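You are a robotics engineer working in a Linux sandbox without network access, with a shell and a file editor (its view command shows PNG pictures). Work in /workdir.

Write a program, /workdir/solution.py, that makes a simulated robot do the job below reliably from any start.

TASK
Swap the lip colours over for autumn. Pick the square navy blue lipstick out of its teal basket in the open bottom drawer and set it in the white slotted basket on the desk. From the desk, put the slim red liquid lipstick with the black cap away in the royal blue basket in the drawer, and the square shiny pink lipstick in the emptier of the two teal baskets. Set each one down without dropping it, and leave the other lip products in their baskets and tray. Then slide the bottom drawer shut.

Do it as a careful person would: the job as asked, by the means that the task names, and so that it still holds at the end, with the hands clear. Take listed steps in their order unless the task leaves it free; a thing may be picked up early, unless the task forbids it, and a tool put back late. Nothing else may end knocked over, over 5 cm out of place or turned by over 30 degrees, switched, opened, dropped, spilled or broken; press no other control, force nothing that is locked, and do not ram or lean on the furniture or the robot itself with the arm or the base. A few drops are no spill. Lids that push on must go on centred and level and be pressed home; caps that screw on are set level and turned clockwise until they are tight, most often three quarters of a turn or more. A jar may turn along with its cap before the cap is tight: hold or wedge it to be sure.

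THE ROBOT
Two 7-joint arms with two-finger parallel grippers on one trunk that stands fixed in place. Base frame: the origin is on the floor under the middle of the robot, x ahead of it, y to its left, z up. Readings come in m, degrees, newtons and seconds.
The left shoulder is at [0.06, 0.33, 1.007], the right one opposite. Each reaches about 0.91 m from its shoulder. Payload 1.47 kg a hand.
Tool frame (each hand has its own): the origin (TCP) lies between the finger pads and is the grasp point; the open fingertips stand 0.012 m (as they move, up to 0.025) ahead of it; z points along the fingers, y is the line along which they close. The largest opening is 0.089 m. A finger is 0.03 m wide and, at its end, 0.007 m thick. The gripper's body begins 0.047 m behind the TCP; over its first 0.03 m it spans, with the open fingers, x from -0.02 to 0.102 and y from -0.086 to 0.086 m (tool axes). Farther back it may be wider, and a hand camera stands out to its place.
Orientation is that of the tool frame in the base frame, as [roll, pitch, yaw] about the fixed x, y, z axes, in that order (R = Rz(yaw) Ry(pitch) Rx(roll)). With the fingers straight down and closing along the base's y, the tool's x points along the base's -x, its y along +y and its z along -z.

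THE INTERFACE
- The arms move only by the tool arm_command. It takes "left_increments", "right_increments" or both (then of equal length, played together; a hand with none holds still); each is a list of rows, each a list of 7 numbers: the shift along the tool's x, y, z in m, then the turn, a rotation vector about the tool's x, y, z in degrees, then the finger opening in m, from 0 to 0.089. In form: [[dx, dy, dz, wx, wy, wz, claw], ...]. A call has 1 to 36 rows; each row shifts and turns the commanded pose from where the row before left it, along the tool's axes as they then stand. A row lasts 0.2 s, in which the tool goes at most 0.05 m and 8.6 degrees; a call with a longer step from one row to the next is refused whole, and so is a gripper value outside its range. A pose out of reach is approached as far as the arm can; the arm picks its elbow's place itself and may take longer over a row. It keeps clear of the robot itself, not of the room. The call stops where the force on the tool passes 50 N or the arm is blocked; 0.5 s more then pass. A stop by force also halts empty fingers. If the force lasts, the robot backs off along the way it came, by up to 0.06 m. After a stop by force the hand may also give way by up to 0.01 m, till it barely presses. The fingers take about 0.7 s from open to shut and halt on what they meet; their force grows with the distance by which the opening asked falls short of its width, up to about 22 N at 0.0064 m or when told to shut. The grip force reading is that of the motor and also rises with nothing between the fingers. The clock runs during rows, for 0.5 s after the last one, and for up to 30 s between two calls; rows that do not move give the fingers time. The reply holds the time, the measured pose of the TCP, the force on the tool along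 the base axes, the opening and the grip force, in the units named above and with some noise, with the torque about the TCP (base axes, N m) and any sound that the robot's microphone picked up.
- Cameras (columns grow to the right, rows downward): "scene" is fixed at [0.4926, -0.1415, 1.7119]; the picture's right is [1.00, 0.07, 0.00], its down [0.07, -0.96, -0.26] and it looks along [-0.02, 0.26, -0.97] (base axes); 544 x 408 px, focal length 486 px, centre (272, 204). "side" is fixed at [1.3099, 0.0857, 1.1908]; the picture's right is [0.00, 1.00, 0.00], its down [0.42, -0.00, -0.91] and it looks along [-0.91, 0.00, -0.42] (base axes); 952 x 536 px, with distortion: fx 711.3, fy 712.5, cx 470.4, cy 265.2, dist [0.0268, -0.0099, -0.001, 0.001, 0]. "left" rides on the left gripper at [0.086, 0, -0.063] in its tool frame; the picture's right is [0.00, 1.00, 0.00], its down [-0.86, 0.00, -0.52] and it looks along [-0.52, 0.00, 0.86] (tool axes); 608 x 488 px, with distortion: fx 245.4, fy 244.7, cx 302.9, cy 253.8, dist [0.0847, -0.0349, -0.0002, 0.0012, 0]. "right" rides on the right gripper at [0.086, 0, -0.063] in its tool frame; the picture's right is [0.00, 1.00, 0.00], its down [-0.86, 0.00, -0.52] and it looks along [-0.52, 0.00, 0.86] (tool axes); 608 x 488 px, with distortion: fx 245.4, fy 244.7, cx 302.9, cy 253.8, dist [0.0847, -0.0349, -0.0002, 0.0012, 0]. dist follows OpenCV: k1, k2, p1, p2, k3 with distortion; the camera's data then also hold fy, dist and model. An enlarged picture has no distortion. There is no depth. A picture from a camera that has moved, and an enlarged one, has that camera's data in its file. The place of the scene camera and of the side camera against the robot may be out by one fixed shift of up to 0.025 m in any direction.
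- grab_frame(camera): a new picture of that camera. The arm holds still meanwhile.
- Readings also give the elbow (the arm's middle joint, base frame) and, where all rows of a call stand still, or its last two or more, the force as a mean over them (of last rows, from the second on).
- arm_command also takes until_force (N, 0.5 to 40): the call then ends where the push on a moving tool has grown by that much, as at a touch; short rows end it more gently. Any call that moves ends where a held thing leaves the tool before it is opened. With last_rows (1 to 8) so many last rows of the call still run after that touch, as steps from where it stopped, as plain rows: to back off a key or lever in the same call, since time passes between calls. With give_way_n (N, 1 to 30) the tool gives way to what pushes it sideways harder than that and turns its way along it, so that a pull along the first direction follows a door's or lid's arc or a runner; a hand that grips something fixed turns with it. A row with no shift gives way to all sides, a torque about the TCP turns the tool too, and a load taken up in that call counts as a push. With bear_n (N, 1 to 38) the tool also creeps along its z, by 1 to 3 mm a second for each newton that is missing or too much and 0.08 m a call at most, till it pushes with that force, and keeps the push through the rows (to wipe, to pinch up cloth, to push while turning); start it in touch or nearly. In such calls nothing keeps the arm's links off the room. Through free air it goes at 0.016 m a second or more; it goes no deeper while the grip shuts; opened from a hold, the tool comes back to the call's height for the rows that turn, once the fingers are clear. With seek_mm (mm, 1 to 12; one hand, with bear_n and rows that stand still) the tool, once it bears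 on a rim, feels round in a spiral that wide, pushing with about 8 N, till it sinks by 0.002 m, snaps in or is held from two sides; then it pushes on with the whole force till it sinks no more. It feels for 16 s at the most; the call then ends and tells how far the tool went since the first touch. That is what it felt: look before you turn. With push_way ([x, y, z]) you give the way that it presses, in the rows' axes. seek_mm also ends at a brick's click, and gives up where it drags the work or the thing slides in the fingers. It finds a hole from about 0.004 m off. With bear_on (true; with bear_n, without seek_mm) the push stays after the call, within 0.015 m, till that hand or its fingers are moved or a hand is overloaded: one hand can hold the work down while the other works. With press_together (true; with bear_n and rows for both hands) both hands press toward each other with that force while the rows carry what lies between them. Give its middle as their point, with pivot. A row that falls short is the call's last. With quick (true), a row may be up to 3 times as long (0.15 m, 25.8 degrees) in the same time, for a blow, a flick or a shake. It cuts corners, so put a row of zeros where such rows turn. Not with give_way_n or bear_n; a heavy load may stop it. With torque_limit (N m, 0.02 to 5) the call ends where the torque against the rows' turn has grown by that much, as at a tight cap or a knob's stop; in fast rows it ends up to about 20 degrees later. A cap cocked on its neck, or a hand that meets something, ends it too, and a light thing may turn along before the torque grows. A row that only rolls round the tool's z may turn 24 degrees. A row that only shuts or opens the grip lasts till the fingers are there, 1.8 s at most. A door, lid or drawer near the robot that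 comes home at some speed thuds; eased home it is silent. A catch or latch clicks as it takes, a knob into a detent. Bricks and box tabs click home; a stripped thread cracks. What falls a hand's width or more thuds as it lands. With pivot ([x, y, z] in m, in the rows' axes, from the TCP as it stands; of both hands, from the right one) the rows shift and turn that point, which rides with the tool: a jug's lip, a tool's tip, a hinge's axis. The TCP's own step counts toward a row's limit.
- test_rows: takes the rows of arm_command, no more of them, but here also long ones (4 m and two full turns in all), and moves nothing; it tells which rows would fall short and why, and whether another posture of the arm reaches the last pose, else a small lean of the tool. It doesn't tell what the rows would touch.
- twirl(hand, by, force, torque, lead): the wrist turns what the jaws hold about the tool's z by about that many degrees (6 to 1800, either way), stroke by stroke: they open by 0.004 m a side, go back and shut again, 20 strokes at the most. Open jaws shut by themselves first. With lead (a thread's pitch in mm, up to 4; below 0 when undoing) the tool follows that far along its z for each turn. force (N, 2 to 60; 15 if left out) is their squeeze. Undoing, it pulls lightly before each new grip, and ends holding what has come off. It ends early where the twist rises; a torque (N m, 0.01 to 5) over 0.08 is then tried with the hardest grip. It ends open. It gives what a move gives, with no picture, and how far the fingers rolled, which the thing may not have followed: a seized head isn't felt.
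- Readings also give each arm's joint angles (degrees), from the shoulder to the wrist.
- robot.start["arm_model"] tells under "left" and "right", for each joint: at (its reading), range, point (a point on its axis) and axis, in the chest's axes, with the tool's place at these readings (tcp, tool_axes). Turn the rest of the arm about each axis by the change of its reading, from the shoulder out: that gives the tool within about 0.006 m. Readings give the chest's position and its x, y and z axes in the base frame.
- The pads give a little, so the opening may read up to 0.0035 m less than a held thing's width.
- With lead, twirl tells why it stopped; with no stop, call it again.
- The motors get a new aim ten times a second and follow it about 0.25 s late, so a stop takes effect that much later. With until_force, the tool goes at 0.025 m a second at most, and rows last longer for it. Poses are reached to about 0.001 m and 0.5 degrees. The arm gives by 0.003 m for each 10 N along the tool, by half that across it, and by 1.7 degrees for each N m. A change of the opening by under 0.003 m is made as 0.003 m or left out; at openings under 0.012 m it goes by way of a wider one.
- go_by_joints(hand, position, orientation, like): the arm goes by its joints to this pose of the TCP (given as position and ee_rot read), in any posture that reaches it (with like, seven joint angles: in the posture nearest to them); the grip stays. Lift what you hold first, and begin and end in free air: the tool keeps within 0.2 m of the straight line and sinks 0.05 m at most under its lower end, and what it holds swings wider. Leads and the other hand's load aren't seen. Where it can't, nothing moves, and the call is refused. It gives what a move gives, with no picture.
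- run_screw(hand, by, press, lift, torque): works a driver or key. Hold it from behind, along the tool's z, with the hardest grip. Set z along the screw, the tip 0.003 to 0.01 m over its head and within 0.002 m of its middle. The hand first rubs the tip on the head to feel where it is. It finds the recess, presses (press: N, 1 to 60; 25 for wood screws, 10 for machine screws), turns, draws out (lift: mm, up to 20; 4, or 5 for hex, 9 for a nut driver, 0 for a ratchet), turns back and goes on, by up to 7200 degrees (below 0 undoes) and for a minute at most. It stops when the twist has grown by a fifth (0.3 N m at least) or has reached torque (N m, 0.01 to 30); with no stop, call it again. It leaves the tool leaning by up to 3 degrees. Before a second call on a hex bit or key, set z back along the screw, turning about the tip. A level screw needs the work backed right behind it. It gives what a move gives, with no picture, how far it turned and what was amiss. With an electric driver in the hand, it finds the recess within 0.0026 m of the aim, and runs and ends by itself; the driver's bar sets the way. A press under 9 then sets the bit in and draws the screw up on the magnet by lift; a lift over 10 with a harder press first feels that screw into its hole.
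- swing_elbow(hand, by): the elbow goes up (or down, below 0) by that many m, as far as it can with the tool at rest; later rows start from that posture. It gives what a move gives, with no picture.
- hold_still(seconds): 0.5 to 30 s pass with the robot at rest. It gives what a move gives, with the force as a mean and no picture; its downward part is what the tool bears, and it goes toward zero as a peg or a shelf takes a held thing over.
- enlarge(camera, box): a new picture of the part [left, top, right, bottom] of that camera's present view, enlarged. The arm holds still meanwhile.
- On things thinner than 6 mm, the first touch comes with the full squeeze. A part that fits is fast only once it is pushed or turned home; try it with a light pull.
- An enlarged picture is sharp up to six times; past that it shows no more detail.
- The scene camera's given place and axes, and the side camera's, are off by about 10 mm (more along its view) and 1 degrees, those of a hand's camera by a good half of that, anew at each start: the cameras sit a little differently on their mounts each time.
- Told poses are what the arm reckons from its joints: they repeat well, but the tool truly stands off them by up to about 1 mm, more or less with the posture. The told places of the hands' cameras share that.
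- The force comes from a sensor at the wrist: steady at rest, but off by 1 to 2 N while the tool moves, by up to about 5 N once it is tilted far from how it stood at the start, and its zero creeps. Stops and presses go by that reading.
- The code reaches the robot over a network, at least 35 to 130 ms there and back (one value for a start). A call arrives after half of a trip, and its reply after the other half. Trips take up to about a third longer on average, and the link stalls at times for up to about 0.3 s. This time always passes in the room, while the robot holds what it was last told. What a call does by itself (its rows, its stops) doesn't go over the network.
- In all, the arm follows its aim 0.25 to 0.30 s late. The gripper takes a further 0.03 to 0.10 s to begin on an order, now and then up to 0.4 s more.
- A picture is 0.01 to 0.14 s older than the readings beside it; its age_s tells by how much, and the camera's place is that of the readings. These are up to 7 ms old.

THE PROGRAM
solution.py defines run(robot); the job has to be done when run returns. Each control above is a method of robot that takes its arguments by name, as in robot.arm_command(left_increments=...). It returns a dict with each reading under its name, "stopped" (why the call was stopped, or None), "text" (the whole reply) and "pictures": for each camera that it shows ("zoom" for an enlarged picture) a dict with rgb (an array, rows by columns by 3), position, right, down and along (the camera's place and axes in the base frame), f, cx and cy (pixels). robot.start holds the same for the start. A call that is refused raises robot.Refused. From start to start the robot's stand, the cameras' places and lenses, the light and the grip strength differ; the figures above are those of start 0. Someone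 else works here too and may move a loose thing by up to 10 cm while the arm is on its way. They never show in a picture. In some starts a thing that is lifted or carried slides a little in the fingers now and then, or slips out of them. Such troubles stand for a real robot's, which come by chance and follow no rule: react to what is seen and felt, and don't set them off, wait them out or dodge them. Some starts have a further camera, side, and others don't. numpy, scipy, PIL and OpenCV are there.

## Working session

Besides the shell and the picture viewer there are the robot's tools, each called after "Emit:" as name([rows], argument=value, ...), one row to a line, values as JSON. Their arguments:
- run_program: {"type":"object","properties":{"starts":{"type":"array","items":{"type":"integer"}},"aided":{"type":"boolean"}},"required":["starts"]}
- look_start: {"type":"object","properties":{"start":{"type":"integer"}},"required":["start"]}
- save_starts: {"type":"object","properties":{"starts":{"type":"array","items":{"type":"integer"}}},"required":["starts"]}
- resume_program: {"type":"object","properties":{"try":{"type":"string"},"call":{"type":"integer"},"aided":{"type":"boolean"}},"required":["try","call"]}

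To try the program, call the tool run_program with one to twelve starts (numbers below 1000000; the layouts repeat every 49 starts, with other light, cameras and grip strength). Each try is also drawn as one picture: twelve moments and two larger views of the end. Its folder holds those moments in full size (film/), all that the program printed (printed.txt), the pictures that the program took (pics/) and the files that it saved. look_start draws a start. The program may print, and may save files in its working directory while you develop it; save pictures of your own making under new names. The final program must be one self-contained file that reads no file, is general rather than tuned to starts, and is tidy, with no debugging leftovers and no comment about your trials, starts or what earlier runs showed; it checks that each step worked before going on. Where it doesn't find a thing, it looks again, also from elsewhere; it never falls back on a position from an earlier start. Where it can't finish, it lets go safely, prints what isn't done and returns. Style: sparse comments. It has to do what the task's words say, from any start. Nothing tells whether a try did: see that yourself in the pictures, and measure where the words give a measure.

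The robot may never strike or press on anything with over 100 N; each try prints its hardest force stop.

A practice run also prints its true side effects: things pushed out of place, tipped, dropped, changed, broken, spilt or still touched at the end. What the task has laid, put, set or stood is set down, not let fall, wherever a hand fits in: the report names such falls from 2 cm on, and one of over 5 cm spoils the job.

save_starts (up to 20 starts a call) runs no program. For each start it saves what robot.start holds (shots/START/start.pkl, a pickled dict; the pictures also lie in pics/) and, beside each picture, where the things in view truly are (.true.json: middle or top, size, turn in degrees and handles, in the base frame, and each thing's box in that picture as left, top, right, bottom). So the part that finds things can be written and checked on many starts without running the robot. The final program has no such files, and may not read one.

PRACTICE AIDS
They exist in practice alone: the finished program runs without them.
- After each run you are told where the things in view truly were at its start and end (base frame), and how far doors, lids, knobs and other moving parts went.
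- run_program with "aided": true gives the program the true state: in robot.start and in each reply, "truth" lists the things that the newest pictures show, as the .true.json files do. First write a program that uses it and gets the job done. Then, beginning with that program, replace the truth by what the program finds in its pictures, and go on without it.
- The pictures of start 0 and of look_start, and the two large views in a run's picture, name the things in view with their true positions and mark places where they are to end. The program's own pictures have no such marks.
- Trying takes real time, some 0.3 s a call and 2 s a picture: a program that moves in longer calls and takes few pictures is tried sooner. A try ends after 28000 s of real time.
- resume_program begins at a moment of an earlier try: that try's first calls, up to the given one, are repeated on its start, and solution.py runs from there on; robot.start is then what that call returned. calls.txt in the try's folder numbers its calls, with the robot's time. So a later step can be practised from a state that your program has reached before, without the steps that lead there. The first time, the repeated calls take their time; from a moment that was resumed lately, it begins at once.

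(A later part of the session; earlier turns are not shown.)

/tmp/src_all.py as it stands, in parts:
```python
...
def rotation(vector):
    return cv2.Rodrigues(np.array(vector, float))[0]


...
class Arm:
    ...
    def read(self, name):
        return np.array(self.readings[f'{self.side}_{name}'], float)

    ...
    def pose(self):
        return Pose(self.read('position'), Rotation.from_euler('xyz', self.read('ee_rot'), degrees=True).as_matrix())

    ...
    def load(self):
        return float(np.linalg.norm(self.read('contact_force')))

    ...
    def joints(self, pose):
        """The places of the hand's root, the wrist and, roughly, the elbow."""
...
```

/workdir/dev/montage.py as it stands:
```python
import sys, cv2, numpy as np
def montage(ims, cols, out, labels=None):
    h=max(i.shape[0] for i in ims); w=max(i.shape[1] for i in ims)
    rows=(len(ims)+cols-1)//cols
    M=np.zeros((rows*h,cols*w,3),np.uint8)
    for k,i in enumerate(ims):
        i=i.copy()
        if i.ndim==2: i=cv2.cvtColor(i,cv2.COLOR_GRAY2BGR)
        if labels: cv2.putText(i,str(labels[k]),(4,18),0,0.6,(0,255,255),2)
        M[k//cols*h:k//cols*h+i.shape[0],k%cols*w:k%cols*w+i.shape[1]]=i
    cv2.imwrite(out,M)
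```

```bash
cd /workdir && for s in 63020 630591; do echo == $s; cut -c1-200 runs/017_start$s/notes.txt | grep -v "TRUE \(lip\|white\|nudes\)" | sed -n '8,110p'; done
```

```text
== 63020
[12 p4 t21] recognise navy lipstick 234 ['L(603.3 -116.3 740.1) h72 q0.73', 'L(603.3 -116.3 740.1) h72 q0.73', 'L(603.3 -116.3 740.1) h72 q0.73', 'L(603.3 -116.3 740.1) h72 q0.73']
[16 p6 t30] recognise red liquid lipstick 6 ['L(609.8 137.5 727.6) h90 q0.70', 'L(609.8 137.5 727.6) h90 q0.70', 'L(609.9 176.9 727.6) h-90 q0.70', 'L(609.9 176.9 727.6) h-90 q0.70']
[16 p6 t30] recognise pink lipstick 42 ['U(679.8 158.8 752.6) h-1 q0.59', 'U(679.8 158.8 752.6) h89 q0.59', 'U(679.9 158.8 752.6) h-1 q0.58', 'U(679.9 158.8 752.6) h-1 q0.58']
[16 p6 t30] white (820 199 776)
[16 p6 t30] grip left cost 11.9 p (613 -96 762) lean [-15. -25.] yaw -106 ext 0.619 open 0.030 hold (9 0 30)
[18 p7 t38] confirm L(603.3 -116.3 740.1) h72 q0.73 -> L(603.7 -115.5 740.1) h73 q0.88
[20 p8 t42] confirm L(603.7 -115.5 740.1) h73 q0.88 -> L(603.7 -114.9 740.1) h74 q0.87
[21 p8 t46]    stopped: stopped in row 18 (left hand): FELT
[21 p8 t46] touched (1.2 -0.8 2.4) [-0.6  0.4  1. ]
[23 p8 t49] gripped 0.0203 28.0 [-0.4  0.1  0.2]
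[24 p8 t52]    TRUE navy-cased mocha lipstick (614 -91 839) 162.0 90 
[24 p8 t52] set down left cost 1.1 p (799 199 754) lean [28. -0.] yaw -0 ext 0.574 open 0.030 hold (8 0 29)
[25 p8 t58]    TRUE navy-cased mocha lipstick (793 201 840) -90.0 90 
[26 p9 t58] basket white 1.0 (-0.5 -0.1 0)
[27 p9 t62]    TRUE navy-cased mocha lipstick (794 199 750) -90.0 90 
[28 p9 t66]    stopped: stopped in row 17 (left hand): FELT
[28 p9 t66]    TRUE navy-cased mocha lipstick (805 199 732) -90.0 90 
[28 p9 t66] touched (0.2 0.4 1.4) [-0.4  0.   1.1]
[32 p10 t72] confirm L(821 198.8 731.1) h-180 q0.73 -> L(821 198.7 731.1) h180 q0.74
[32 p10 t72] basket white 1.0 (-0.2 0.2 0)
[32 p10 t72] grip right cost 7.3 p (610 138 747) lean [ 0. 10.] yaw -90 ext 0.620 open 0.039 hold (4 -0 19)
[34 p10 t87] by joints [ -17.3  -45.1   -1.6  127.3   -1.    97.9 -108.6]
[42 p14 t98] calibrated right desk 0.72 drawer (700 12 791) 0.0 travel 0.3175 ['(763 -87 783)', '(633 -83 783)', '(643 -246 783)'] cast [ 0.02 -0.01]
[44 p15 t103] confirm L(609.8 137.5 727.6) h90 q0.70 -> L(610.5 140.1 727.6) h90 q0.87
[46 p16 t108] confirm L(610.5 140.1 727.6) h90 q0.87 -> L(610 139.3 727.6) h90 q0.66
[47 p16 t112]    stopped: stopped in row 16 (right hand): FELT
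[47 p16 t112] touched (0.7 -0.5 0.9) [0.2 0.  0.3]
[49 p16 t114]    TRUE red liquid lipstick (611 156 728) -180.0 90 
[49 p16 t114] gripped 0.0151 28.0 [ 0.1 -0.2  0.3]
[50 p16 t117]    TRUE red liquid lipstick (611 151 841) -180.0 90 
[50 p16 t117] set down right cost 3.9 p (624 -247 775) lean [ 9. -9.] yaw 96 ext 0.464 open 0.025 hold (4 -0 19)
[51 p16 t124]    TRUE red liquid lipstick (626 -258 840) 7.0 90 
[52 p17 t124] basket blue 1.0 (0.7 0.1 0)
[53 p17 t128]    TRUE red liquid lipstick (627 -257 778) 7.0 90 
[54 p17 t130]    stopped: stopped in row 5 (right hand): the arm was blocked (forearm on something outside); the commanded pose is now the measured one
[54 p17 t130]    TRUE red liquid lipstick (630 -254 777) 8.0 90 
[54 p17 t130] touched (3.2 4.8 -22.5) [-0.3  0.3  0.2]
[54 p17 t130] trouble the red liquid lipstick met something on the way down
[55 p17 t132]    TRUE red liquid lipstick (627 -253 840) 7.0 90 
[55 p17 t132] set down right cost 2.3 p (598 101 747) lean [10. -8.] yaw 104 ext 0.602 open 0.025 hold (4 -0 19)
[56 p17 t136]    TRUE red liquid lipstick (601 90 841) 15.0 90 
[57 p17 t141]    TRUE red liquid lipstick (601 90 748) 15.0 90 
[58 p17 t144]    stopped: stopped in row 15 (right hand): FELT
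[58 p17 t144]    TRUE red liquid lipstick (604 87 729) 15.0 90 
[58 p17 t144] touched (-0 0.1 -1.8) [-0.1  0.3  0.1]
[62 p18 t150] confirm L(600.2 102.3 729.4) h-75 q0.70 -> L(602.3 101.1 728.7) h-75 q0.90
[62 p18 t150] grip right cost 7.1 p (600 100 751) lean [ 9. -8.] yaw 104 ext 0.607 open 0.039 hold (4 0 23)
[64 p19 t161] confirm L(602.3 101.1 728.7) h-75 q0.90 -> L(602.4 100.7 728.7) h-75 q0.89
[66 p20 t166] confirm L(602.4 100.7 728.7) h-75 q0.89 -> L(602.3 100.5 728.7) h-75 q0.89
[67 p20 t170]    stopped: stopped in row 19 (right hand): FELT
[67 p20 t170] touched (-0.8 0.8 2.6) [-0.3  0.1  0.8]
[69 p20 t173]    TRUE red liquid lipstick (607 88 729) 14.0 90 
[69 p20 t173] gripped 0.0151 27.2 [0.3 0.4 1.2]
[70 p20 t176]    TRUE red liquid lipstick (603 90 838) 15.0 90 
[70 p20 t176] set down right cost 4.0 p (624 -247 777) lean [ 9. -9.] yaw 96 ext 0.463 open 0.025 hold (4 0 21)
[71 p20 t181]    TRUE red liquid lipstick (626 -257 837) 7.0 90 
[72 p21 t181] basket blue 1.0 (0.8 -0.1 0)
[73 p21 t184]    TRUE red liquid lipstick (626 -257 775) 7.0 90 
[74 p21 t186]    stopped: stopped in row 5 (right hand): FELT
[74 p21 t186]    TRUE red liquid lipstick (628 -254 775) 7.0 90 
[74 p21 t186] touched (1.8 2.7 -20) [ 0.   0.2 -0.2]
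[74 p21 t186] trouble the red liquid lipstick met something on the way down
[75 p21 t188]    TRUE red liquid lipstick (625 -252 838) 7.0 90 
[75 p21 t188] set down right cost 2.6 p (598 161 749) lean [ 2. 13.] yaw -59 ext 0.612 open 0.025 hold (4 0 21)
[76 p21 t194]    TRUE red liquid lipstick (594 170 837) -150.0 90 
[77 p21 t198]    TRUE red liquid lipstick (593 170 748) -150.0 90 
[78 p21 t202]    stopped: stopped in row 16 (right hand): FELT
[78 p21 t202]    TRUE red liquid lipstick (593 175 729) -150.0 90 
[78 p21 t202] touched (-0.9 -0.2 -1.7) [0.2 0.  0.3]
[82 p22 t207] confirm L(600.3 162.4 729.4) h120 q0.90 -> L(601.9 160.4 727.6) h119 q0.87
[82 p22 t207] grip right cost 5.5 p (599 159 750) lean [ 1. 12.] yaw -60 ext 0.616 open 0.039 hold (4 -0 23)
[84 p23 t216] confirm L(601.9 160.4 727.6) h119 q0.87 -> L(601.6 160.6 727.6) h119 q0.89
[86 p24 t221] confirm L(601.6 160.6 727.6) h119 q0.89 -> L(602.2 160 727.6) h119 q0.76
[87 p24 t226]    stopped: stopped in row 17 (right hand): FELT
[87 p24 t226] touched (0.2 -0.5 1.2) [-0.1 -0.2  0.8]
[89 p24 t228] gripped 0.0157 27.8 [0.2 0.1 1.5]
[90 p24 t231]    TRUE red liquid lipstick (593 170 837) -151.0 90 
[90 p24 t231] set down right cost 2.4 p (624 -246 778) lean [  8. -10.] yaw 88 ext 0.470 open 0.025 hold (3 -0 22)
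[91 p24 t237]    TRUE red liquid lipstick (622 -259 836) -1.0 90 
[92 p25 t237] basket blue 1.0 (0.8 0 0)
[93 p25 t240]    TRUE red liquid lipstick (624 -258 775) -1.0 90 
[94 p25 t244]    stopped: stopped in row 13 (right hand): FELT
[94 p25 t244]    TRUE red liquid lipstick (629 -254 761) 0.0 90 
[94 p25 t244] touched (6.3 1.9 -6.1) [-0.2  0.   0. ]
[96 p25 t246]    TRUE red liquid lipstick (619 -255 738) -3.0 90 
[98 p26 t248] confirm L(627.6 -239.4 761.3) h-90 q0.87 -> L(620.2 -240.6 738.8) h-94 q0.82
[98 p26 t248] basket blue 1.0 (0.7 0.4 0)
[98 p26 t248] grip left cost 2.1 p (680 158 765) lean [ 0. 10.] yaw 89 ext 0.580 open 0.044 hold (-1 -0 12)
[100 p26 t255] by joints [ -17.   -45.1   -1.5  127.3   -1.2   97.7 -108.5]
[102 p27 t261] confirm U(679.8 158.8 752.6) h-1 q0.59 -> U(680 158.7 752.6) h1 q0.77
[104 p28 t265] confirm U(680 158.7 752.6) h1 q0.77 -> U(679.9 158.8 752.6) h-1 q0.86
[106 p28 t270]    TRUE pink-cased rose lipstick (681 160 735) -179.0 0 
[106 p28 t270] gripped 0.02 27.9 [-0.3 -0.1  0.4]
[107 p28 t273]    TRUE pink-cased rose lipstick (680 156 829) -179.0 0 
[107 p28 t273] set down left cost 0.8 p (622 -92 775) lean [10.  0.] yaw 1 ext 0.594 open 0.030 hold (-1 -0 13)
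[108 p28 t278]    TRUE pink-cased rose lipstick (622 -92 828) 91.0 0 
[109 p29 t278] basket teal 1.0 (-0.2 -0.4 0)
[110 p29 t281]    TRUE pink-cased rose lipstick (621 -91 764) 91.0 0 
[111 p29 t285]    stopped: stopped in row 17 (left hand): FELT
[111 p29 t285]    TRUE pink-cased rose lipstick (625 -92 744) 91.0 0 
[111 p29 t285] touched (0.6 0.1 -0.2) [-0.5  0.   0.8]
[115 p30 t290] confirm U(624.1 -92.3 762.9) h-89 q0.59 -> U(624.4 -92.4 762.6) h-89 q0.93
[115 p30 t290] basket teal 1.0 (0.4 -0.4 0)
== 630591
[12 p4 t20] recognise navy lipstick 262 ['L(604.3 -114.5 741.1) h72 q0.73', 'L(604.3 -114.6 741.1) h72 q0.73', 'L(604.3 -114.5 741.1) h72 q0.73', 'L(604.3 -114.5 741.1) h72 q0.73']
[16 p6 t30] recognise red liquid lipstick 8 ['L(609.8 139.5 728.6) h90 q0.71', 'L(609.8 139.5 728.6) h90 q0.71', 'L(609.5 181.2 728.6) h-89 q0.72', 'L(609.5 181.4 728.6) h-89 q0.72']
[16 p6 t30] recognise pink lipstick 42 ['U(680.1 160.4 753.6) h89 q0.72', 'U(680 160.4 753.6) h-1 q0.71', 'U(680 160.4 753.6) h-1 q0.71', 'U(680 160.4 753.6) h-1 q0.71']
[16 p6 t30] white (820 201 777)
[16 p6 t30] grip left cost 11.9 p (614 -94 763) lean [-15. -25.] yaw -106 ext 0.619 open 0.030 hold (9 0 30)
[18 p7 t38] confirm L(604.3 -114.5 741.1) h72 q0.73 -> L(604.1 -114.9 741.1) h72 q0.86
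[20 p8 t42] confirm L(604.1 -114.9 741.1) h72 q0.86 -> L(602.9 -113.7 741.1) h74 q0.83
[21 p8 t46]    stopped: stopped in row 18 (left hand): FELT
[21 p8 t46] touched (1 -0.6 3) [-0.1  0.   1.1]
[23 p8 t49] gripped 0.0204 19.7 [ 0.4 -0.3  0.5]
[24 p8 t52]    TRUE navy-cased mocha lipstick (614 -91 840) 163.0 90 
[24 p8 t52] set down left cost 1.1 p (799 201 754) lean [28.  0.] yaw 0 ext 0.573 open 0.030 hold (8 0 28)
[25 p8 t58]    TRUE navy-cased mocha lipstick (795 201 838) -90.0 90 
[26 p9 t58] basket white 1.0 (0.3 -0.9 0)
[27 p9 t62]    TRUE navy-cased mocha lipstick (793 201 749) -89.0 90 
[28 p9 t66]    stopped: stopped in row 16 (left hand): FELT
[28 p9 t66]    TRUE navy-cased mocha lipstick (803 201 732) -89.0 90 
[28 p9 t66] touched (0.2 0.5 -0.3) [-0.2  0.4  0.4]
[32 p10 t72] confirm L(819.9 200.4 733.4) h-180 q0.73 -> L(819.7 200.4 733.4) h-179 q0.76
[32 p10 t72] basket white 1.0 (-0.3 -0.9 0)
[32 p10 t72] grip right cost 8.0 p (610 140 748) lean [-0. 10.] yaw -90 ext 0.621 open 0.039 hold (4 0 19)
[34 p10 t89] by joints [ -17.2  -45.2   -1.6  127.5   -1.1   97.8 -108.7]
[42 p14 t100] calibrated right desk 0.7201 drawer (700 11 792) 0.0 travel 0.3165 ['(631 -83 784)', '(762 -87 784)', '(643 -246 784)'] cast [-0.02  0.06]
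[44 p15 t105] confirm L(609.8 139.5 728.6) h90 q0.71 -> L(609.5 138.8 728.6) h90 q0.84
[46 p16 t110] confirm L(609.5 138.8 728.6) h90 q0.84 -> L(609.8 137.2 728.6) h90 q0.59
[47 p16 t114]    stopped: stopped in row 16 (right hand): FELT
[47 p16 t114] touched (-0.3 -0.1 2.3) [0.3 0.3 0.4]
[49 p16 t116] gripped 0.0152 19.4 [ 0.1  0.3 -0.1]
[50 p16 t119]    TRUE red liquid lipstick (610 152 841) 180.0 90 
[50 p16 t119] set down right cost 6.4 p (626 -247 775) lean [ 9. -9.] yaw 97 ext 0.465 open 0.025 hold (4 0 18)
[51 p16 t126]    TRUE red liquid lipstick (626 -258 842) 7.0 90 
[52 p17 t126] basket blue 0.9 (-0.8 -0.8 0)
[53 p17 t130]    stopped: stopped in row 8 (right hand): the arm was blocked; the commanded pose is now the measured one
[53 p17 t130]    TRUE red liquid lipstick (627 -259 778) 7.0 90 
[53 p17 t130] touched (-0.6 0.3 -22.9) [ 0.5  0.2 -0.8]
[53 p17 t130] trouble the red liquid lipstick met something on the way down
[54 p17 t132]    TRUE red liquid lipstick (624 -256 842) 7.0 90 
[54 p17 t132] set down right cost 2.3 p (598 101 747) lean [10. -8.] yaw 104 ext 0.602 open 0.025 hold (4 0 18)
[55 p17 t137]    TRUE red liquid lipstick (602 90 842) 15.0 90 
[56 p17 t141]    TRUE red liquid lipstick (601 90 747) 15.0 90 
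[57 p17 t145]    stopped: stopped in row 15 (right hand): FELT
[57 p17 t145]    TRUE red liquid lipstick (604 87 729) 15.0 90 
[57 p17 t145] touched (-0.1 -0.6 -1.6) [-0.1  0.6  0. ]
[61 p18 t150] confirm L(599.5 103.1 730.1) h-75 q0.71 -> L(600.7 103.8 729.5) h-75 q0.94
[61 p18 t150] grip right cost 7.2 p (598 103 752) lean [ 9. -8.] yaw 105 ext 0.607 open 0.039 hold (4 0 23)
[63 p19 t162] confirm L(600.7 103.8 729.5) h-75 q0.94 -> L(600.6 103.8 729.5) h-75 q0.93
[65 p20 t167] confirm L(600.6 103.8 729.5) h-75 q0.93 -> L(600.8 104.1 729.5) h-75 q0.89
[66 p20 t171]    stopped: stopped in row 19 (right hand): FELT
[66 p20 t171] touched (-0.4 0.5 3.7) [0.3 0.4 0. ]
[68 p20 t174] gripped 0.0156 20.1 [0.2 0.5 0.6]
[69 p20 t177]    TRUE red liquid lipstick (602 91 839) 14.0 90 
[69 p20 t177] set down right cost 5.9 p (625 -247 777) lean [ 9. -9.] yaw 97 ext 0.464 open 0.025 hold (5 0 20)
[70 p20 t182]    TRUE red liquid lipstick (628 -260 838) 7.0 90 
[71 p21 t182] basket blue 0.87 (-0.6 -0.9 0)
[72 p21 t186]    TRUE red liquid lipstick (629 -259 776) 7.0 90 
[73 p21 t187]    stopped: stopped in row 6 (right hand): FELT
[73 p21 t187]    TRUE red liquid lipstick (633 -256 776) 7.0 90 
[73 p21 t187] touched (2.3 5.9 -21.3) [-0.2  0.6 -0.6]
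[73 p21 t187] trouble the red liquid lipstick met something on the way down
[74 p21 t189]    TRUE red liquid lipstick (629 -255 839) 7.0 90 
[74 p21 t189] set down right cost 2.7 p (597 163 749) lean [ 5. 12.] yaw -74 ext 0.607 open 0.025 hold (5 0 20)
[75 p21 t196]    TRUE red liquid lipstick (594 177 840) -165.0 90 
[76 p21 t200]    TRUE red liquid lipstick (594 177 746) -166.0 90 
[77 p21 t204]    stopped: stopped in row 13 (right hand): FELT
[77 p21 t204]    TRUE red liquid lipstick (596 180 730) -165.0 90 
[77 p21 t204] touched (-0 -0.3 -3.2) [-0.3  0.4  0. ]
[81 p22 t209] confirm L(600.2 162.6 731.7) h105 q0.94 -> L(597.2 169.8 728.7) h103 q0.88
[81 p22 t209] grip right cost 5.5 p (597 157 751) lean [ 4. 11.] yaw -76 ext 0.605 open 0.039 hold (-8 -0 25)
[83 p23 t218] confirm L(597.2 169.8 728.7) h103 q0.88 -> L(597.5 168.6 728.7) h103 q0.89
[85 p24 t222] confirm L(597.5 168.6 728.7) h103 q0.89 -> L(599 162.9 728.7) h102 q0.49
[86 p24 t227]    stopped: stopped in row 18 (right hand): FELT
[86 p24 t227] touched (-0.4 -1 2.7) [0.  0.  0.2]
[88 p24 t230] gripped 0.0156 20.0 [0.1 0.3 0.3]
[89 p24 t232]    TRUE red liquid lipstick (593 177 839) -167.0 89 
[89 p24 t232] set down right cost 2.1 p (635 -233 778) lean [  6. -11.] yaw 81 ext 0.492 open 0.025 hold (-8 -0 23)
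[90 p24 t239]    TRUE red liquid lipstick (632 -253 839) -9.0 89 
[91 p25 t239] basket blue 0.95 (-0.9 0.8 0)
[92 p25 t242]    TRUE red liquid lipstick (632 -254 775) -8.0 89 
[93 p25 t246]    stopped: stopped in row 17 (right hand): FELT
[93 p25 t246]    TRUE red liquid lipstick (635 -258 754) -8.0 89 
[93 p25 t246] touched (-0.9 -0 2.3) [ 0.1  0.3 -0.2]
[97 p26 t251] confirm L(636.2 -246.7 754.4) h-99 q0.88 -> L(637.6 -255 739.6) h-99 q0.97
[97 p26 t251] basket blue 0.95 (-0.9 1.1 0)
[97 p26 t251] grip left cost 2.1 p (679 160 766) lean [10. -0.] yaw -1 ext 0.526 open 0.044 hold (-1 0 12)
[99 p26 t257] by joints [ -17.2  -45.5   -1.6  127.6   -1.    97.7 -108.2]
[101 p27 t261] confirm U(680.1 160.4 753.6) h89 q0.72 -> U(680.2 160.3 753.6) h90 q0.89
[103 p28 t265] confirm U(680.2 160.3 753.6) h90 q0.89 -> U(680.7 160.3 753.6) h89 q0.82
[105 p28 t271] gripped 0.02 20.2 [ 0.3  0.9 -0.3]
[106 p28 t273]    TRUE pink-cased rose lipstick (676 160 829) 180.0 0 
[106 p28 t273] set down left cost 0.2 p (632 -91 777) lean [10.  0.] yaw 1 ext 0.601 open 0.030 hold (-2 0 13)
[107 p28 t278]    TRUE pink-cased rose lipstick (630 -91 829) -179.0 0 
[108 p29 t278] basket teal 1.0 (-1.3 -1.7 0)
[109 p29 t281]    TRUE pink-cased rose lipstick (629 -91 764) -179.0 0 
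[110 p29 t285]    stopped: stopped in row 17 (left hand): FELT
[110 p29 t285]    TRUE pink-cased rose lipstick (633 -91 744) -179.0 0 
[110 p29 t285] touched (0.3 0.2 -0.1) [0.6 0.4 0.2]
[114 p30 t290] confirm U(632.7 -91 763.8) h91 q0.72 -> U(633.6 -90.7 763.6) h91 q0.94
[114 p30 t290] basket teal 1.0 (-1.2 -1.3 0)
[114 p30 t290] push left cost 5.1 p (619 27 772) lean [ 12. -42.] yaw 90 ext 0.466 open 0.000
[117 p30 t303]    TRUE red liquid lipstick (635 -269 754) -8.0 90 
[117 p30 t303]    TRUE pink-cased rose lipstick (633 -102 745) -179.0 0 
[117 p30 t303] drawer (0.9 -10.8 -0.3) [-0.9  5.7  2. ]
[118 p30 t315]    TRUE red liquid lipstick (635 -549 754) -8.0 90 
```

```bash
cd /workdir && cat dev/t23.py; cat dev/t24.py; cat dev/common.py | head -80; ls runs/017_start63020/film runs/016_start63020/film; grep -n "cabinet" -A12 src/b_view.py | head -120; grep -n "CABINET" src/*.py
```

```text
from common import *
L=load_log(sys.argv[1]); rd={}
for i,(n,k,r) in enumerate(L):
    if n=='state': continue
    prev=dict(rd); rd.update(r)
    if i>=int(sys.argv[2]) and i<=int(sys.argv[3]) and n=='arm_command':
        key=[x for x in k if x.endswith('increments')][0]; s=key.split('_')[0]
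        a=Arm(None,s,prev); P=a.pose
        for row in k[key]: P=P.carry(Pose(np.array(row[:3]),rotation(np.radians(row[3:6]))))
        b=Arm(None,s,rd)
        print(i,s,len(k[key]),'goal',(P.p*1000).round(),b.posture(P)[3:].round(),'ext %.3f'%b.extent(P),'got',(b.pose.p*1000).round(),b.posture()[3:].round(),'J',b.read('joint angles').round(),r['stopped'])
        if len(sys.argv)>4: print('   ',r['text'][:300].replace('\n',' | '))
from common import *
runs=sorted(os.path.basename(p) for p in glob.glob('/workdir/runs/0*') if os.path.exists(p+'/log.pkl'))
for run in runs:
    if run<sys.argv[1]: continue
    L=pickle.load(open(f'/workdir/runs/{run}/log.pkl','rb'))
    st=L[0][2]; M=st['arm_model']
    out=[]
    for s in ('left','right'):
        R=np.array(M[s]['range'])
        J=np.array([r[s+'_joint angles'] for n,k,r in L if s+'_joint angles' in r])
        m=np.minimum(J-R[:,0],R[:,1]-J)
        out.append(s[0]+' '+' '.join(f'{x:4.0f}' for x in J[0][:3])+' margin '+' '.join(f'{m[:,j].min():3.0f}' for j in range(7)))
    print(f'{run:17}',' | '.join(out))
import sys,time,pickle,glob,json,os
PARTS=sorted(glob.glob('/workdir/src/*.py'))
src=''.join(open(p).read() for p in PARTS)
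open('/tmp/src_all.py','w').write(src)
exec(compile(src,'/tmp/src_all.py','exec'))
np.set_printoptions(precision=1,suppress=True,linewidth=190)
def euler(a): return Rotation.from_euler('xyz',a,degrees=True).as_matrix()
def mk(e,h,cam):
    l=e['last']; return View(e['pic'],cam,Pose(np.array(l[h+'_position']),euler(l[h+'_ee_rot'])),l[h+'_finger_gap'])
def load_log(run):
    L=pickle.load(open(glob.glob(f'/workdir/runs/{run}')[0]+'/log.pkl','rb'))
    for n,k,r in L:
        if n!='state':
            r['pictures']={c:dict(p,rgb=cv2.imdecode(p['rgb'],1)) for c,p in r['pictures'].items()}
    return L
def log_views(run,cams=None):
    """all hand views of a run, cameras calibrated afresh on the first four of each hand"""
    L=load_log(run); rd={}; cams={'left':Camera(),'right':Camera()}; V=[]
    for n,k,r in L:
        if n=='grab_frame' and k['camera'] in cams:
            a=Arm(None,k['camera'],rd); v=View(r['pictures'][a.side],cams[a.side],a.pose,a.gap); v.side=a.side; V.append(v)
        elif n!='state': rd.update(r)
    t,b=rough_baskets([View(p,Camera()) for p in L[0][2]['pictures'].values()])
    room=None
    for h,cam in cams.items():
        A=[v for v in V if v.side==h]
        if len(A)<4 or A[0].gap<0.08: continue
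        W=A[:4]; c=t.copy(); c[2]=rim_height(W,c)
        for _ in range(3):
            B=basket_guesses(W,'teal',c,0.27,2)+basket_guesses(W,'blue',c,0.27,1)
            B.sort(key=lambda b:(b.kind!='teal',b.pose.p[0]))
            if min(fit_rims(W,B,cam,True,(16,10,5,3,2.5)))>0.7: break
        desk=B[0].floor-0.01
        dr=find_drawer(W,B,desk); dr.travel=measure_travel(W,dr,desk)
        for v in A: v.set_mount(cam.mount)
        cam.cast=colour_cast(W,dr)
        cam.room=Room(desk,dr,B); room=room or cam.room
    D=np.array(min([(0.6,-0.083),(0.55,-0.183),(0.7,-0.183),(0.6,-0.183),(0.55,-0.233)],key=lambda d:np.hypot(*(room.drawer.pose.p[:2]-[0,.195]-d))))
    return V,room,np.r_[D,0]

def crop(v,item,colours,size=150,scale=2,extra=()):
    c=v.project(item.pose.p).round().astype(int); x0=int(np.clip(c[0]-size//2,0,608-size)); y0=int(np.clip(c[1]-size//2,0,488-size))
    im=v.rgb[y0:y0+size,x0:x0+size,::-1].astype(np.uint8)
    lk=np.zeros((size,size,3),np.uint8)
    for k,n in enumerate(colours): lk[...,2-k]=255*v.colour(n)[y0:y0+size,x0:x0+size]
    out=[cv2.resize(i,None,fx=scale,fy=scale,interpolation=cv2.INTER_NEAREST) for i in(im,lk)]
    for it,col in ((item,(255,255,255)),)+tuple((e,(0,255,255)) for e in extra):
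        for _,cs,_ in it.patches(v.pose.p):
            h=cv2.convexHull(((v.project(it.pose.world(cs))-[x0,y0]+.5)*scale).round().astype(np.int32)); cv2.polylines(out[1],[h],True,col,1)
    return np.vstack(out)
def truths(D):
    return (replace(NAVY,pose=Pose(D+[-0.096,0.069,0.74],turn('z',73))),replace(RED,pose=Pose(D+[-0.09,0.3253,0.7275],turn('z',90))),replace(PINK,pose=Pose(D+[-0.02,0.343,0.7525],turn('z',0)),upright=True))
from montage import montage

_cache={}
def cached_views(run):
    f=f'/tmp/views_{run}.pkl'
    V,room,D=log_views(run)
    return V,room,D
runs/016_start63020/film:
00_0s.png
01_26s.png
02_58s.png
03_87s.png
04_116s.png
05_152s.png
06_197s.png
07_244s.png
08_317s.png
09_376s.png
10_473s.png
11_569s.png

runs/017_start63020/film:
00_0s.png
01_21s.png
02_46s.png
03_66s.png
04_91s.png
05_115s.png
06_150s.png
07_181s.png
08_216s.png
09_255s.png
10_303s.png
11_341s.png
201:    pose: Pose  # middle of the front rim's outer edge; y points out of the cabinet
202-    travel: float = 0.0
203-    kind = 'grey'
204-
205-    def outline(self):
206-        front = lattice(span(-0.12, 0.12, 0.01), [0], [0])
207-        sides = lattice([-DRAWER_HALF_WIDTH, DRAWER_HALF_WIDTH], span(-0.26, -0.03, 0.012), [0])
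208-        normals = np.vstack([np.tile([0, 1.0, 0], (len(front), 1)), unit(sides * [1, 0, 0])])
209-        return np.vstack([front, sides]), normals
210-
211-    def holds(self, point, margin=0.0):
212-        x, y, _ = self.pose.local(point)
213-        return abs(x) < DRAWER_HALF_WIDTH - margin and y < -margin
--
223:    def cabinet(self, margin=0.008):
224:        """Points a margin outside the cabinet and the handles of its other drawers."""
225-        half, depth, height = np.array(CABINET) + margin
226-        grip, reach, level = HANDLE
227-        back = span(-depth, margin, 0.025)
228-        points = np.vstack([
229-            lattice(span(-half, half, 0.015), [margin], span(RAIL_HEIGHT + margin, height, 0.015)),
230-            lattice([-half, half], back, span(0, height, 0.025)),
231-            lattice(span(-half, half, 0.025), back, [height]),
232-            lattice(span(-grip - margin, grip + margin, 0.008), [reach + margin],
233-                    [level + k * DRAWER_PITCH + dz for k in (1, 2) for dz in (-margin, margin)])])
234-        return self.pose.world(points - [0, self.travel, DRAWER_TOP - RIM_BEAD])
235-
236-
src/a_base.py:37:CABINET = (0.165, 0.40, 0.315)  # half width, depth, height with what lies on it
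src/b_view.py:225:        half, depth, height = np.array(CABINET) + margin
```

```bash
cd /workdir && cat src/a_base.py; grep -l "blocked" runs/*/notes.txt | xargs grep -H "blocked" | cut -c1-200
```

```text
"""Swap three lipsticks between the desk and the open drawer, then slide the drawer shut.

Everything is located with the hand cameras, whose mounts are first calibrated on the basket
rims and the fingers. Grips and set-downs are chosen for reach and clearance, and end by touch.
"""
import copy
import itertools
from dataclasses import dataclass, field, replace
from functools import cached_property, partial

import cv2
import numpy as np
from scipy import ndimage
from scipy.optimize import least_squares, minimize
from scipy.spatial import cKDTree
from scipy.spatial.transform import Rotation

UP = np.array([0.0, 0.0, 1.0])
FINGERS_DOWN = np.diag([1.0, -1.0, -1.0])
CORNERS = np.array(list(itertools.product((-1.0, 1.0), repeat=3)))
OPEN = 0.089

# Sizes of the things, in metres.
RIM_HALF = {'teal': (0.0625, 0.0795), 'blue': (0.0595, 0.0785), 'white': (0.0625, 0.0795)}
BASKET_DEPTH = 0.0535
BASKET_TAPER = 0.0115
BASKET_BASE = 0.002
LAYER = 0.018  # of lip products lying in a basket
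DRAWER_FLOOR = 0.008
DRAWER_TOP = 0.075
DRAWER_HALF_WIDTH = 0.1475
DRAWER_LIP = 0.009
FRONT_SETBACK = 0.014  # of the drawer's face behind its rim
RIM_BEAD = 0.0035
DRAWER_PITCH = 0.096
HANDLE = (0.047, 0.027, 0.042)  # half width, reach beyond the rim, height over the desk
CABINET = (0.165, 0.40, 0.315)  # half width, depth, height with what lies on it
RAIL_HEIGHT = 0.087
RAIL_SETBACK = 0.010

WOOD_WARMTH = 0.34  # log(R/B) of the desk


class Trouble(Exception):
    """A step did not work out."""


class Slipped(Trouble):
    """The fingers have lost what they held."""


def rotation(vector):
    return cv2.Rodrigues(np.array(vector, float))[0]


def turn(axis, degrees):
    return rotation(np.eye(3)['xyz'.index(axis)] * np.radians(degrees))


def unit(v):
    return v / np.maximum(np.linalg.norm(v, axis=-1, keepdims=True), 1e-9)


def wrap(degrees):
    return (degrees + 180.0) % 360.0 - 180.0


def heading(v):
    return np.degrees(np.arctan2(v[1], v[0]))


def ramp(x, zero, one):
    return np.clip((x - zero) / (one - zero), 0.0, 1.0)


def either_way(*sizes):
    return [0] + [sign * size for size in sizes for sign in (1, -1)]


def span(low, high, step):
    return np.linspace(low, high, int(np.ceil(abs(high - low) / step)) + 1)


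def lattice(xs, ys, zs):
    return np.stack(np.meshgrid(xs, ys, zs, indexing='ij'), -1).reshape(-1, 3)


def level_grid(centre, half, step):
    """A level grid of points around centre; rows run along y and columns along x."""
    ticks = np.arange(-round(half / step), round(half / step) + 1) * step
    x, y = np.meshgrid(ticks, ticks)
    return centre + np.stack([x, y, np.zeros_like(x)], -1)


def box_distance(points, centre, half):
    d = np.abs(points - centre) - half
    return np.linalg.norm(np.maximum(d, 0), axis=-1) + np.minimum(d.max(-1), 0)


def segment_distance(points, a, b):
    a, b = np.asarray(a), np.asarray(b)
    t = np.clip((points - a) @ (b - a) / ((b - a) @ (b - a)), 0, 1)
    return np.linalg.norm(points - a - t[:, None] * (b - a), axis=1)


@dataclass
class Pose:
    p: np.ndarray
    R: np.ndarray

    def world(self, points):
        return np.asarray(points) @ self.R.T + self.p

    def local(self, points):
        return (np.asarray(points) - self.p) @ self.R

    def shifted(self, by):
        return Pose(self.p + by, self.R)

    def backed(self, distance):
        return self.shifted(-distance * self.R[:, 2])

    def carry(self, inner):
        return Pose(self.world(inner.p), self.R @ inner.R)

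    def inverse(self):
        return Pose(-self.p @ self.R, self.R.T)

    def near(self, other, distance, degrees):
        angle = np.degrees(np.linalg.norm(cv2.Rodrigues(self.R.T @ other.R)[0]))
        return np.linalg.norm(self.p - other.p) < distance and angle < degrees


# ---------------------------------------------------------------- the gripper's shape

HAND_BOXES = np.array([
    [[0.000, 0.0, -0.067], [0.028, 0.052, 0.020]],
    [[0.000, 0.0, -0.120], [0.037, 0.052, 0.035]],
    [[-0.040, 0.0, -0.098], [0.015, 0.019, 0.024]],
    [[0.087, 0.0, -0.064], [0.016, 0.022, 0.017]],
    [[0.055, 0.0, -0.090], [0.025, 0.008, 0.022]]])
HAND_CORNERS = (HAND_BOXES[:, None, 0] + CORNERS * HAND_BOXES[:, None, 1]).reshape(-1, 3)


def knuckle_angle(gap):
    return np.arcsin((gap / 2 - 0.009) / 0.055)


def tip_ahead(gap):
    return 0.055 * np.cos(knuckle_angle(gap)) - 0.0305


def fingertip_corners(gap):
    return lattice([-0.015, 0.015], [-gap / 2 - 0.007, gap / 2 + 0.007], [tip_ahead(gap)])


def finger_links(gap):
    """One finger as bars in the tool's yz plane: start, end, radius, half width along x."""
    pad, tip, angle = gap / 2, tip_ahead(gap), knuckle_angle(gap) + 0.44
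    elbow = (0.035 + 0.0506 * np.sin(angle), -0.091 + 0.0506 * np.cos(angle))
    return [((pad + 0.0035, tip - 0.002), (pad + 0.0035, tip - 0.040), 0.0035, 0.015),
            ((pad + 0.0080, tip - 0.015), (pad + 0.0085, tip - 0.040), 0.0050, 0.015),
            ((pad + 0.0110, tip - 0.046), (pad + 0.0260, tip - 0.061), 0.0060, 0.017),
            ((pad + 0.0260, tip - 0.061), elbow, 0.0050, 0.008),
            (elbow, (0.035, -0.091), 0.0050, 0.008)]


def hand_distance(points, gap):
    """Distance from points in the tool frame to the gripper and wrist."""
    side = np.c_[np.abs(points[:, 1]), points[:, 2]]
    parts = [box_distance(points, centre, half) for centre, half in HAND_BOXES]
    parts.append(segment_distance(points, (0, 0, -0.185), (0, 0, -0.26)) - 0.052)
    for a, b, radius, half in finger_links(gap):
        across, along = segment_distance(side, a, b) - radius, np.abs(points[:, 0]) - half
        parts.append(np.hypot(np.maximum(across, 0), np.maximum(along, 0))
                     + np.minimum(np.maximum(across, along), 0))
    return np.min(parts, axis=0)


def finger_edges(gap):
    """Points on the fingers' outline in the hand camera, with outward normals and tangents."""
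    pad, tip, rows = gap / 2, tip_ahead(gap), []
    for s in (1, -1):
        rows += [([0.015, s * (pad + 0.0075), tip + z], [0, s, 0], [0, 0, 1])
                 for z in np.linspace(-0.0095, -0.0035, 4)]
        rows += [([x, s * pad, tip - 0.0012], [0, 0, 1], [1, 0, 0])
                 for x in np.linspace(-0.009, 0.009, 7)]
        rows += [([-0.0144, s * pad, tip + z], [-1, 0, 0], [0, 0, 1])
                 for z in np.linspace(-0.0295, -0.0055, 7)]
        rows += [([0.0133, s * (pad + y), tip + 0.0005], [1, 0, 0], [0, 1, 0])
                 for y in np.linspace(0.003, 0.005, 3)]
    return np.array(rows, float).transpose(1, 0, 2)


runs/017_start63020/notes.txt:[54 p17 t130]    stopped: stopped in row 5 (right hand): the arm was blocked (forearm on something outside); the commanded pose is now the measured one
runs/017_start630591/notes.txt:[53 p17 t130]    stopped: stopped in row 8 (right hand): the arm was blocked; the commanded pose is now the measured one
```

```bash
cd /workdir/dev && cat > t30.py <<'EOF'
from common import *
def links(M,side,q,chest):
    m=M[side]; R=np.eye(3); t=np.zeros(3); out=[]
    for j in range(7):
        p=np.array(m['point'][j]); ax=np.array(m['axis'][j])
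        out.append((R@p+t+chest,R@ax))
        Q=rotation(ax*np.radians(q[j]-m['at'][j]))
        t=R@(p-Q@p)+t; R=R@Q
    return out,R@np.array(m['tcp'])+t+chest
if __name__=='__main__':
    L=pickle.load(open(f'/workdir/runs/{sys.argv[1]}/log.pkl','rb')); st=L[0][2]; M=st['arm_model']
    if len(sys.argv)==2: print(json.dumps(M)); print({k:v for k,v in st.items() if 'chest' in k})
    rd={}
    for i,(n,k,r) in enumerate(L):
        rd.update(r)
        if str(i) in sys.argv[3:]:
            s=sys.argv[2]; a=Arm(None,s,rd)
            J,tcp=links(M,s,a.read('joint angles'),np.array(rd['chest position']))
            print(i,r['stopped'],'J',a.read('joint angles'),'tool',a.pose.p*1000,'fk',tcp*1000,'elbow read',a.read('elbow')*1000)
            print('   model root,wrist,elbow',[x*1000 for x in a.joints(a.pose)])
            for j,(p,ax) in enumerate(J): print('   ',j+1,p*1000,(ax*100).round())
EOF
python t30.py 017_start63020; python t30.py 017_start63020 right 53 54 74 94; python t30.py 017_start630591 right 53 73 93
```

```text
{"left": {"at": [82.39, -32.09, -47.33, 118.36, -23.12, 85.08, -138.24], "range": [[-175.0, 175.0], [-116.0, 118.0], [-175.0, 175.0], [-3.0, 181.0], [-175.0, 175.0], [-95.0, 178.0], [-175.0, 175.0]], "point": [[0.06, 0.33, 0.0], [0.06, 0.33, 0.0], [0.0394, 0.4843, 0.2482], [0.0816, 0.4595, 0.2671], [0.3605, 0.2502, 0.3089], [0.3605, 0.2502, 0.3089], [0.4171, 0.1995, 0.2119]], "axis": [[0.0, 0.0, -1.0], [0.9912, 0.1324, 0.0], [0.0703, -0.5265, -0.8472], [0.5893, 0.7072, -0.3906], [-0.7417, 0.6652, 0.0856], [0.6677, 0.7444, 0.0007], [-0.0006, -0.0004, 1.0]], "slides": [false, false, false, false, false, false, false], "tcp": [0.4172, 0.1995, 0.0621], "tool_axes": [[-1.0, 0.0023, -0.0006], [0.0023, 1.0, 0.0004], [0.0006, 0.0004, -1.0]]}, "right":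 {"at": [86.91, -32.57, -66.92, 127.19, -31.82, 70.05, -144.27], "range": [[-175.0, 175.0], [-116.0, 118.0], [-175.0, 175.0], [-3.0, 181.0], [-175.0, 175.0], [-95.0, 178.0], [-175.0, 175.0]], "point": [[0.06, -0.33, 0.0], [0.06, -0.33, 0.0], [0.0515, -0.4875, 0.2469], [0.1007, -0.4728, 0.258], [0.4042, -0.305, 0.203], [0.4042, -0.305, 0.203], [0.466, -0.2607, 0.106]], "axis": [[0.0, 0.0, 1.0], [-0.9985, 0.0539, 0.0], [-0.029, -0.5375, 0.8428], [-0.3497, 0.7953, 0.4952], [0.7635, 0.5482, -0.3413], [-0.5834, 0.8122, -0.0004], [0.0003, -0.0004, -1.0]], "slides": [false, false, false, false, false, false, false], "tcp": [0.466, -0.2608, -0.0438], "tool_axes": [[-1.0, 0.0007, -0.0003], [0.0007, 1.0, -0.0004], [0.0003, -0.0004, -1.0]]}}
{'chest position': [-0.0001, 0.0001, 1.007], 'chest axes': [[1.0, -0.0004, 0.0], [0.0004, 1.0, 0.0], [0.0, 0.0, 1.0]]}
53 None J [  6.7  27.8   4.9 111.7 -22.5  35.  -67.7] tool [ 622.1 -242.8  797.3] fk [ 621.8 -242.3  796.9] elbow read [ 240.9 -304.  1242. ]
   model root,wrist,elbow [array([ 581.6, -205.1, 1038. ]), array([ 508.5, -223.6, 1028.6]), array([ 237.5, -287.6, 1242.3])]
    1 [  59.5 -329.7 1007. ] [  0.   0. 100.]
    2 [  59.5 -329.7 1007. ] [-12.  99.   0.]
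    3 [ 195.2 -313.8 1266.2] [46.  5. 88.]
    4 [ 240.7 -303.9 1241.8] [-19.  98.   4.]
    5 [ 515.4 -241.7 1032.2] [ 63.  15. -76.]
    6 [ 515.4 -241.7 1032.2] [-46.  86. -21.]
    7 [ 597.5 -219.5  942.9] [ 16. -15. -97.]
54 stopped in row 5 (right hand): the arm was blocked (forearm on something outside); the commanded pose is now the measured one J [  6.9  28.1   4.8 111.5 -22.9  34.2 -67.4] tool [ 625.  -239.8  797. ] fk [ 625.3 -239.9  796.7] elbow read [ 242.  -303.1 1241.2]
   model root,wrist,elbow [array([ 581.8, -202.6, 1037.3]), array([ 508.9, -221.5, 1027.2]), array([ 238.6, -286.7, 1241.3])]
    1 [  59.6 -329.8 1007. ] [  0.   0. 100.]
    2 [  59.6 -329.8 1007. ] [-12.  99.   0.]
    3 [ 196.6 -313.2 1265.5] [47.  6. 88.]
    4 [ 241.9 -303.3 1240.8] [-19.  98.   4.]
    5 [ 516.2 -240.8 1030.8] [ 63.  15. -76.]
    6 [ 516.2 -240.8 1030.8] [-47.  86. -22.]
    7 [ 599.  -217.6  942.4] [ 18. -15. -97.]
74 stopped in row 5 (right hand): the force on the tool changed by as much as was asked; the commanded pose now lies on the row's line, as far along as the tool got J [  5.7  28.1   6.2 111.3 -23.6  35.4 -67. ] tool [ 623.1 -241.7  796.5] fk [ 623.  -240.6  796.6] elbow read [ 243. -306. 1241.]
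   model root,wrist,elbow [array([ 582.9, -203.6, 1037.2]), array([ 509.8, -222.2, 1027.9]), array([ 238.8, -287. , 1241.4])]
    1 [  59.9 -329.8 1007. ] [  0.   0. 100.]
    2 [  59.9 -329.8 1007. ] [-10. 100.   0.]
    3 [ 197.2 -316.1 1265.5] [47.  5. 88.]
    4 [ 242.5 -305.9 1240.9] [-19.  98.   5.]
    5 [ 517.2 -240.7 1032.2] [ 63.  16. -76.]
    6 [ 517.2 -240.7 1032.2] [-48.  85. -21.]
    7 [ 598.7 -217.6  942.6] [ 16. -15. -97.]
94 stopped in row 13 (right hand): the force on the tool changed by as much as was asked; the commanded pose now lies on the row's line, as far along as the tool got J [  6.8  30.6   5.6 109.5 -24.4  36.2 -58.2] tool [ 624.9 -238.4  783.1] fk [ 624.5 -237.7  782.6] elbow read [ 252.  -302.  1232.8]
   model root,wrist,elbow [array([ 589.3, -196.1, 1023.8]), array([ 516.2, -215.6, 1016.4]), array([ 248.3, -282.6, 1233.1])]
    1 [  60.  -329.7 1007. ] [  0.   0. 100.]
    2 [  60.  -329.7 1007. ] [-12.  99.   0.]
    3 [ 208.1 -312.  1259.2] [51.  6. 86.]
    4 [ 252.2 -301.6 1232.6] [-20.  98.   5.]
    5 [ 523.8 -234.9 1020.4] [ 62.  17. -76.]
    6 [ 523.8 -234.9 1020.4] [-50.  84. -22.]
    7 [ 602.9 -212.2  928.6] [ 14. -17. -97.]
53 stopped in row 8 (right hand): the arm was blocked; the commanded pose is now the measured one J [  6.6  27.9   4.9 111.3 -22.1  35.7 -68.4] tool [ 622.4 -243.7  797.5] fk [ 622.2 -244.3  797.4] elbow read [ 242.  -304.2 1241. ]
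   model root,wrist,elbow [array([ 583.9, -205.9, 1038.5]), array([ 510.6, -224.1, 1029.7]), array([ 238.4, -288. , 1241.8])]
    1 [  59.9 -329.9 1006.9] [  0.   0. 100.]
    2 [  59.9 -329.9 1006.9] [-12.  99.   0.]
    3 [ 196.1 -314.1 1265.9] [46.  5. 88.]
    4 [ 241.5 -304.3 1241.4] [-19.  98.   4.]
    5 [ 517.5 -242.6 1033.3] [ 64.  15. -76.]
    6 [ 517.5 -242.6 1033.3] [-46.  86. -21.]
    7 [ 599.1 -221.1  943.6] [ 15. -15. -98.]
73 stopped in row 6 (right hand): the force on the tool changed by as much as was asked; the commanded pose now lies on the row's line, as far along as the tool got J [  5.8  28.2   6.  111.2 -24.   34.5 -66.8] tool [ 627.4 -240.4  797.9] fk [ 626.9 -240.1  797.8] elbow read [ 242.9 -306.  1241. ]
   model root,wrist,elbow [array([ 583.3, -202.9, 1038. ]), array([ 510.4, -221.8, 1027.6]), array([ 239.4, -286.8, 1240.9])]
    1 [  59.9 -329.8 1006.9] [  0.   0. 100.]
    2 [  59.9 -329.8 1006.9] [-10.  99.   0.]
    3 [ 197.6 -315.8 1265.2] [47.  5. 88.]
    4 [ 242.9 -305.7 1240.5] [-19.  98.   5.]
    5 [ 517.8 -241.3 1031.8] [ 63.  16. -76.]
    6 [ 517.8 -241.3 1031.8] [-48.  85. -22.]
    7 [ 600.3 -217.4  943.4] [ 18. -15. -97.]
93 stopped in row 17 (right hand): the force on the tool changed by as much as was asked; the commanded pose now lies on the row's line, as far along as the tool got J [  8.4  34.3   4.7 103.8 -22.8  40.7 -51.3] tool [ 635.1 -234.6  775.6] fk [ 635.1 -234.7  775.8] elbow read [ 265.9 -295.  1220.1]
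   model root,wrist,elbow [array([ 609.7, -187.9, 1016.8]), array([ 536.3, -207.4, 1012.8]), array([ 261.8, -278. , 1219.9])]
    1 [  59.9 -329.9 1006.9] [  0.   0. 100.]
    2 [  59.9 -329.9 1006.9] [-15.  99.   0.]
    3 [ 223.2 -305.8 1249. ] [56.  8. 83.]
    4 [ 265.4 -295.2 1219.5] [-21.  98.   5.]
    5 [ 543.5 -225.1 1017. ] [ 65.  18. -74.]
    6 [ 543.5 -225.1 1017. ] [-48.  85. -22.]
    7 [ 619.7 -206.1  922. ] [ 10. -19. -98.]
```

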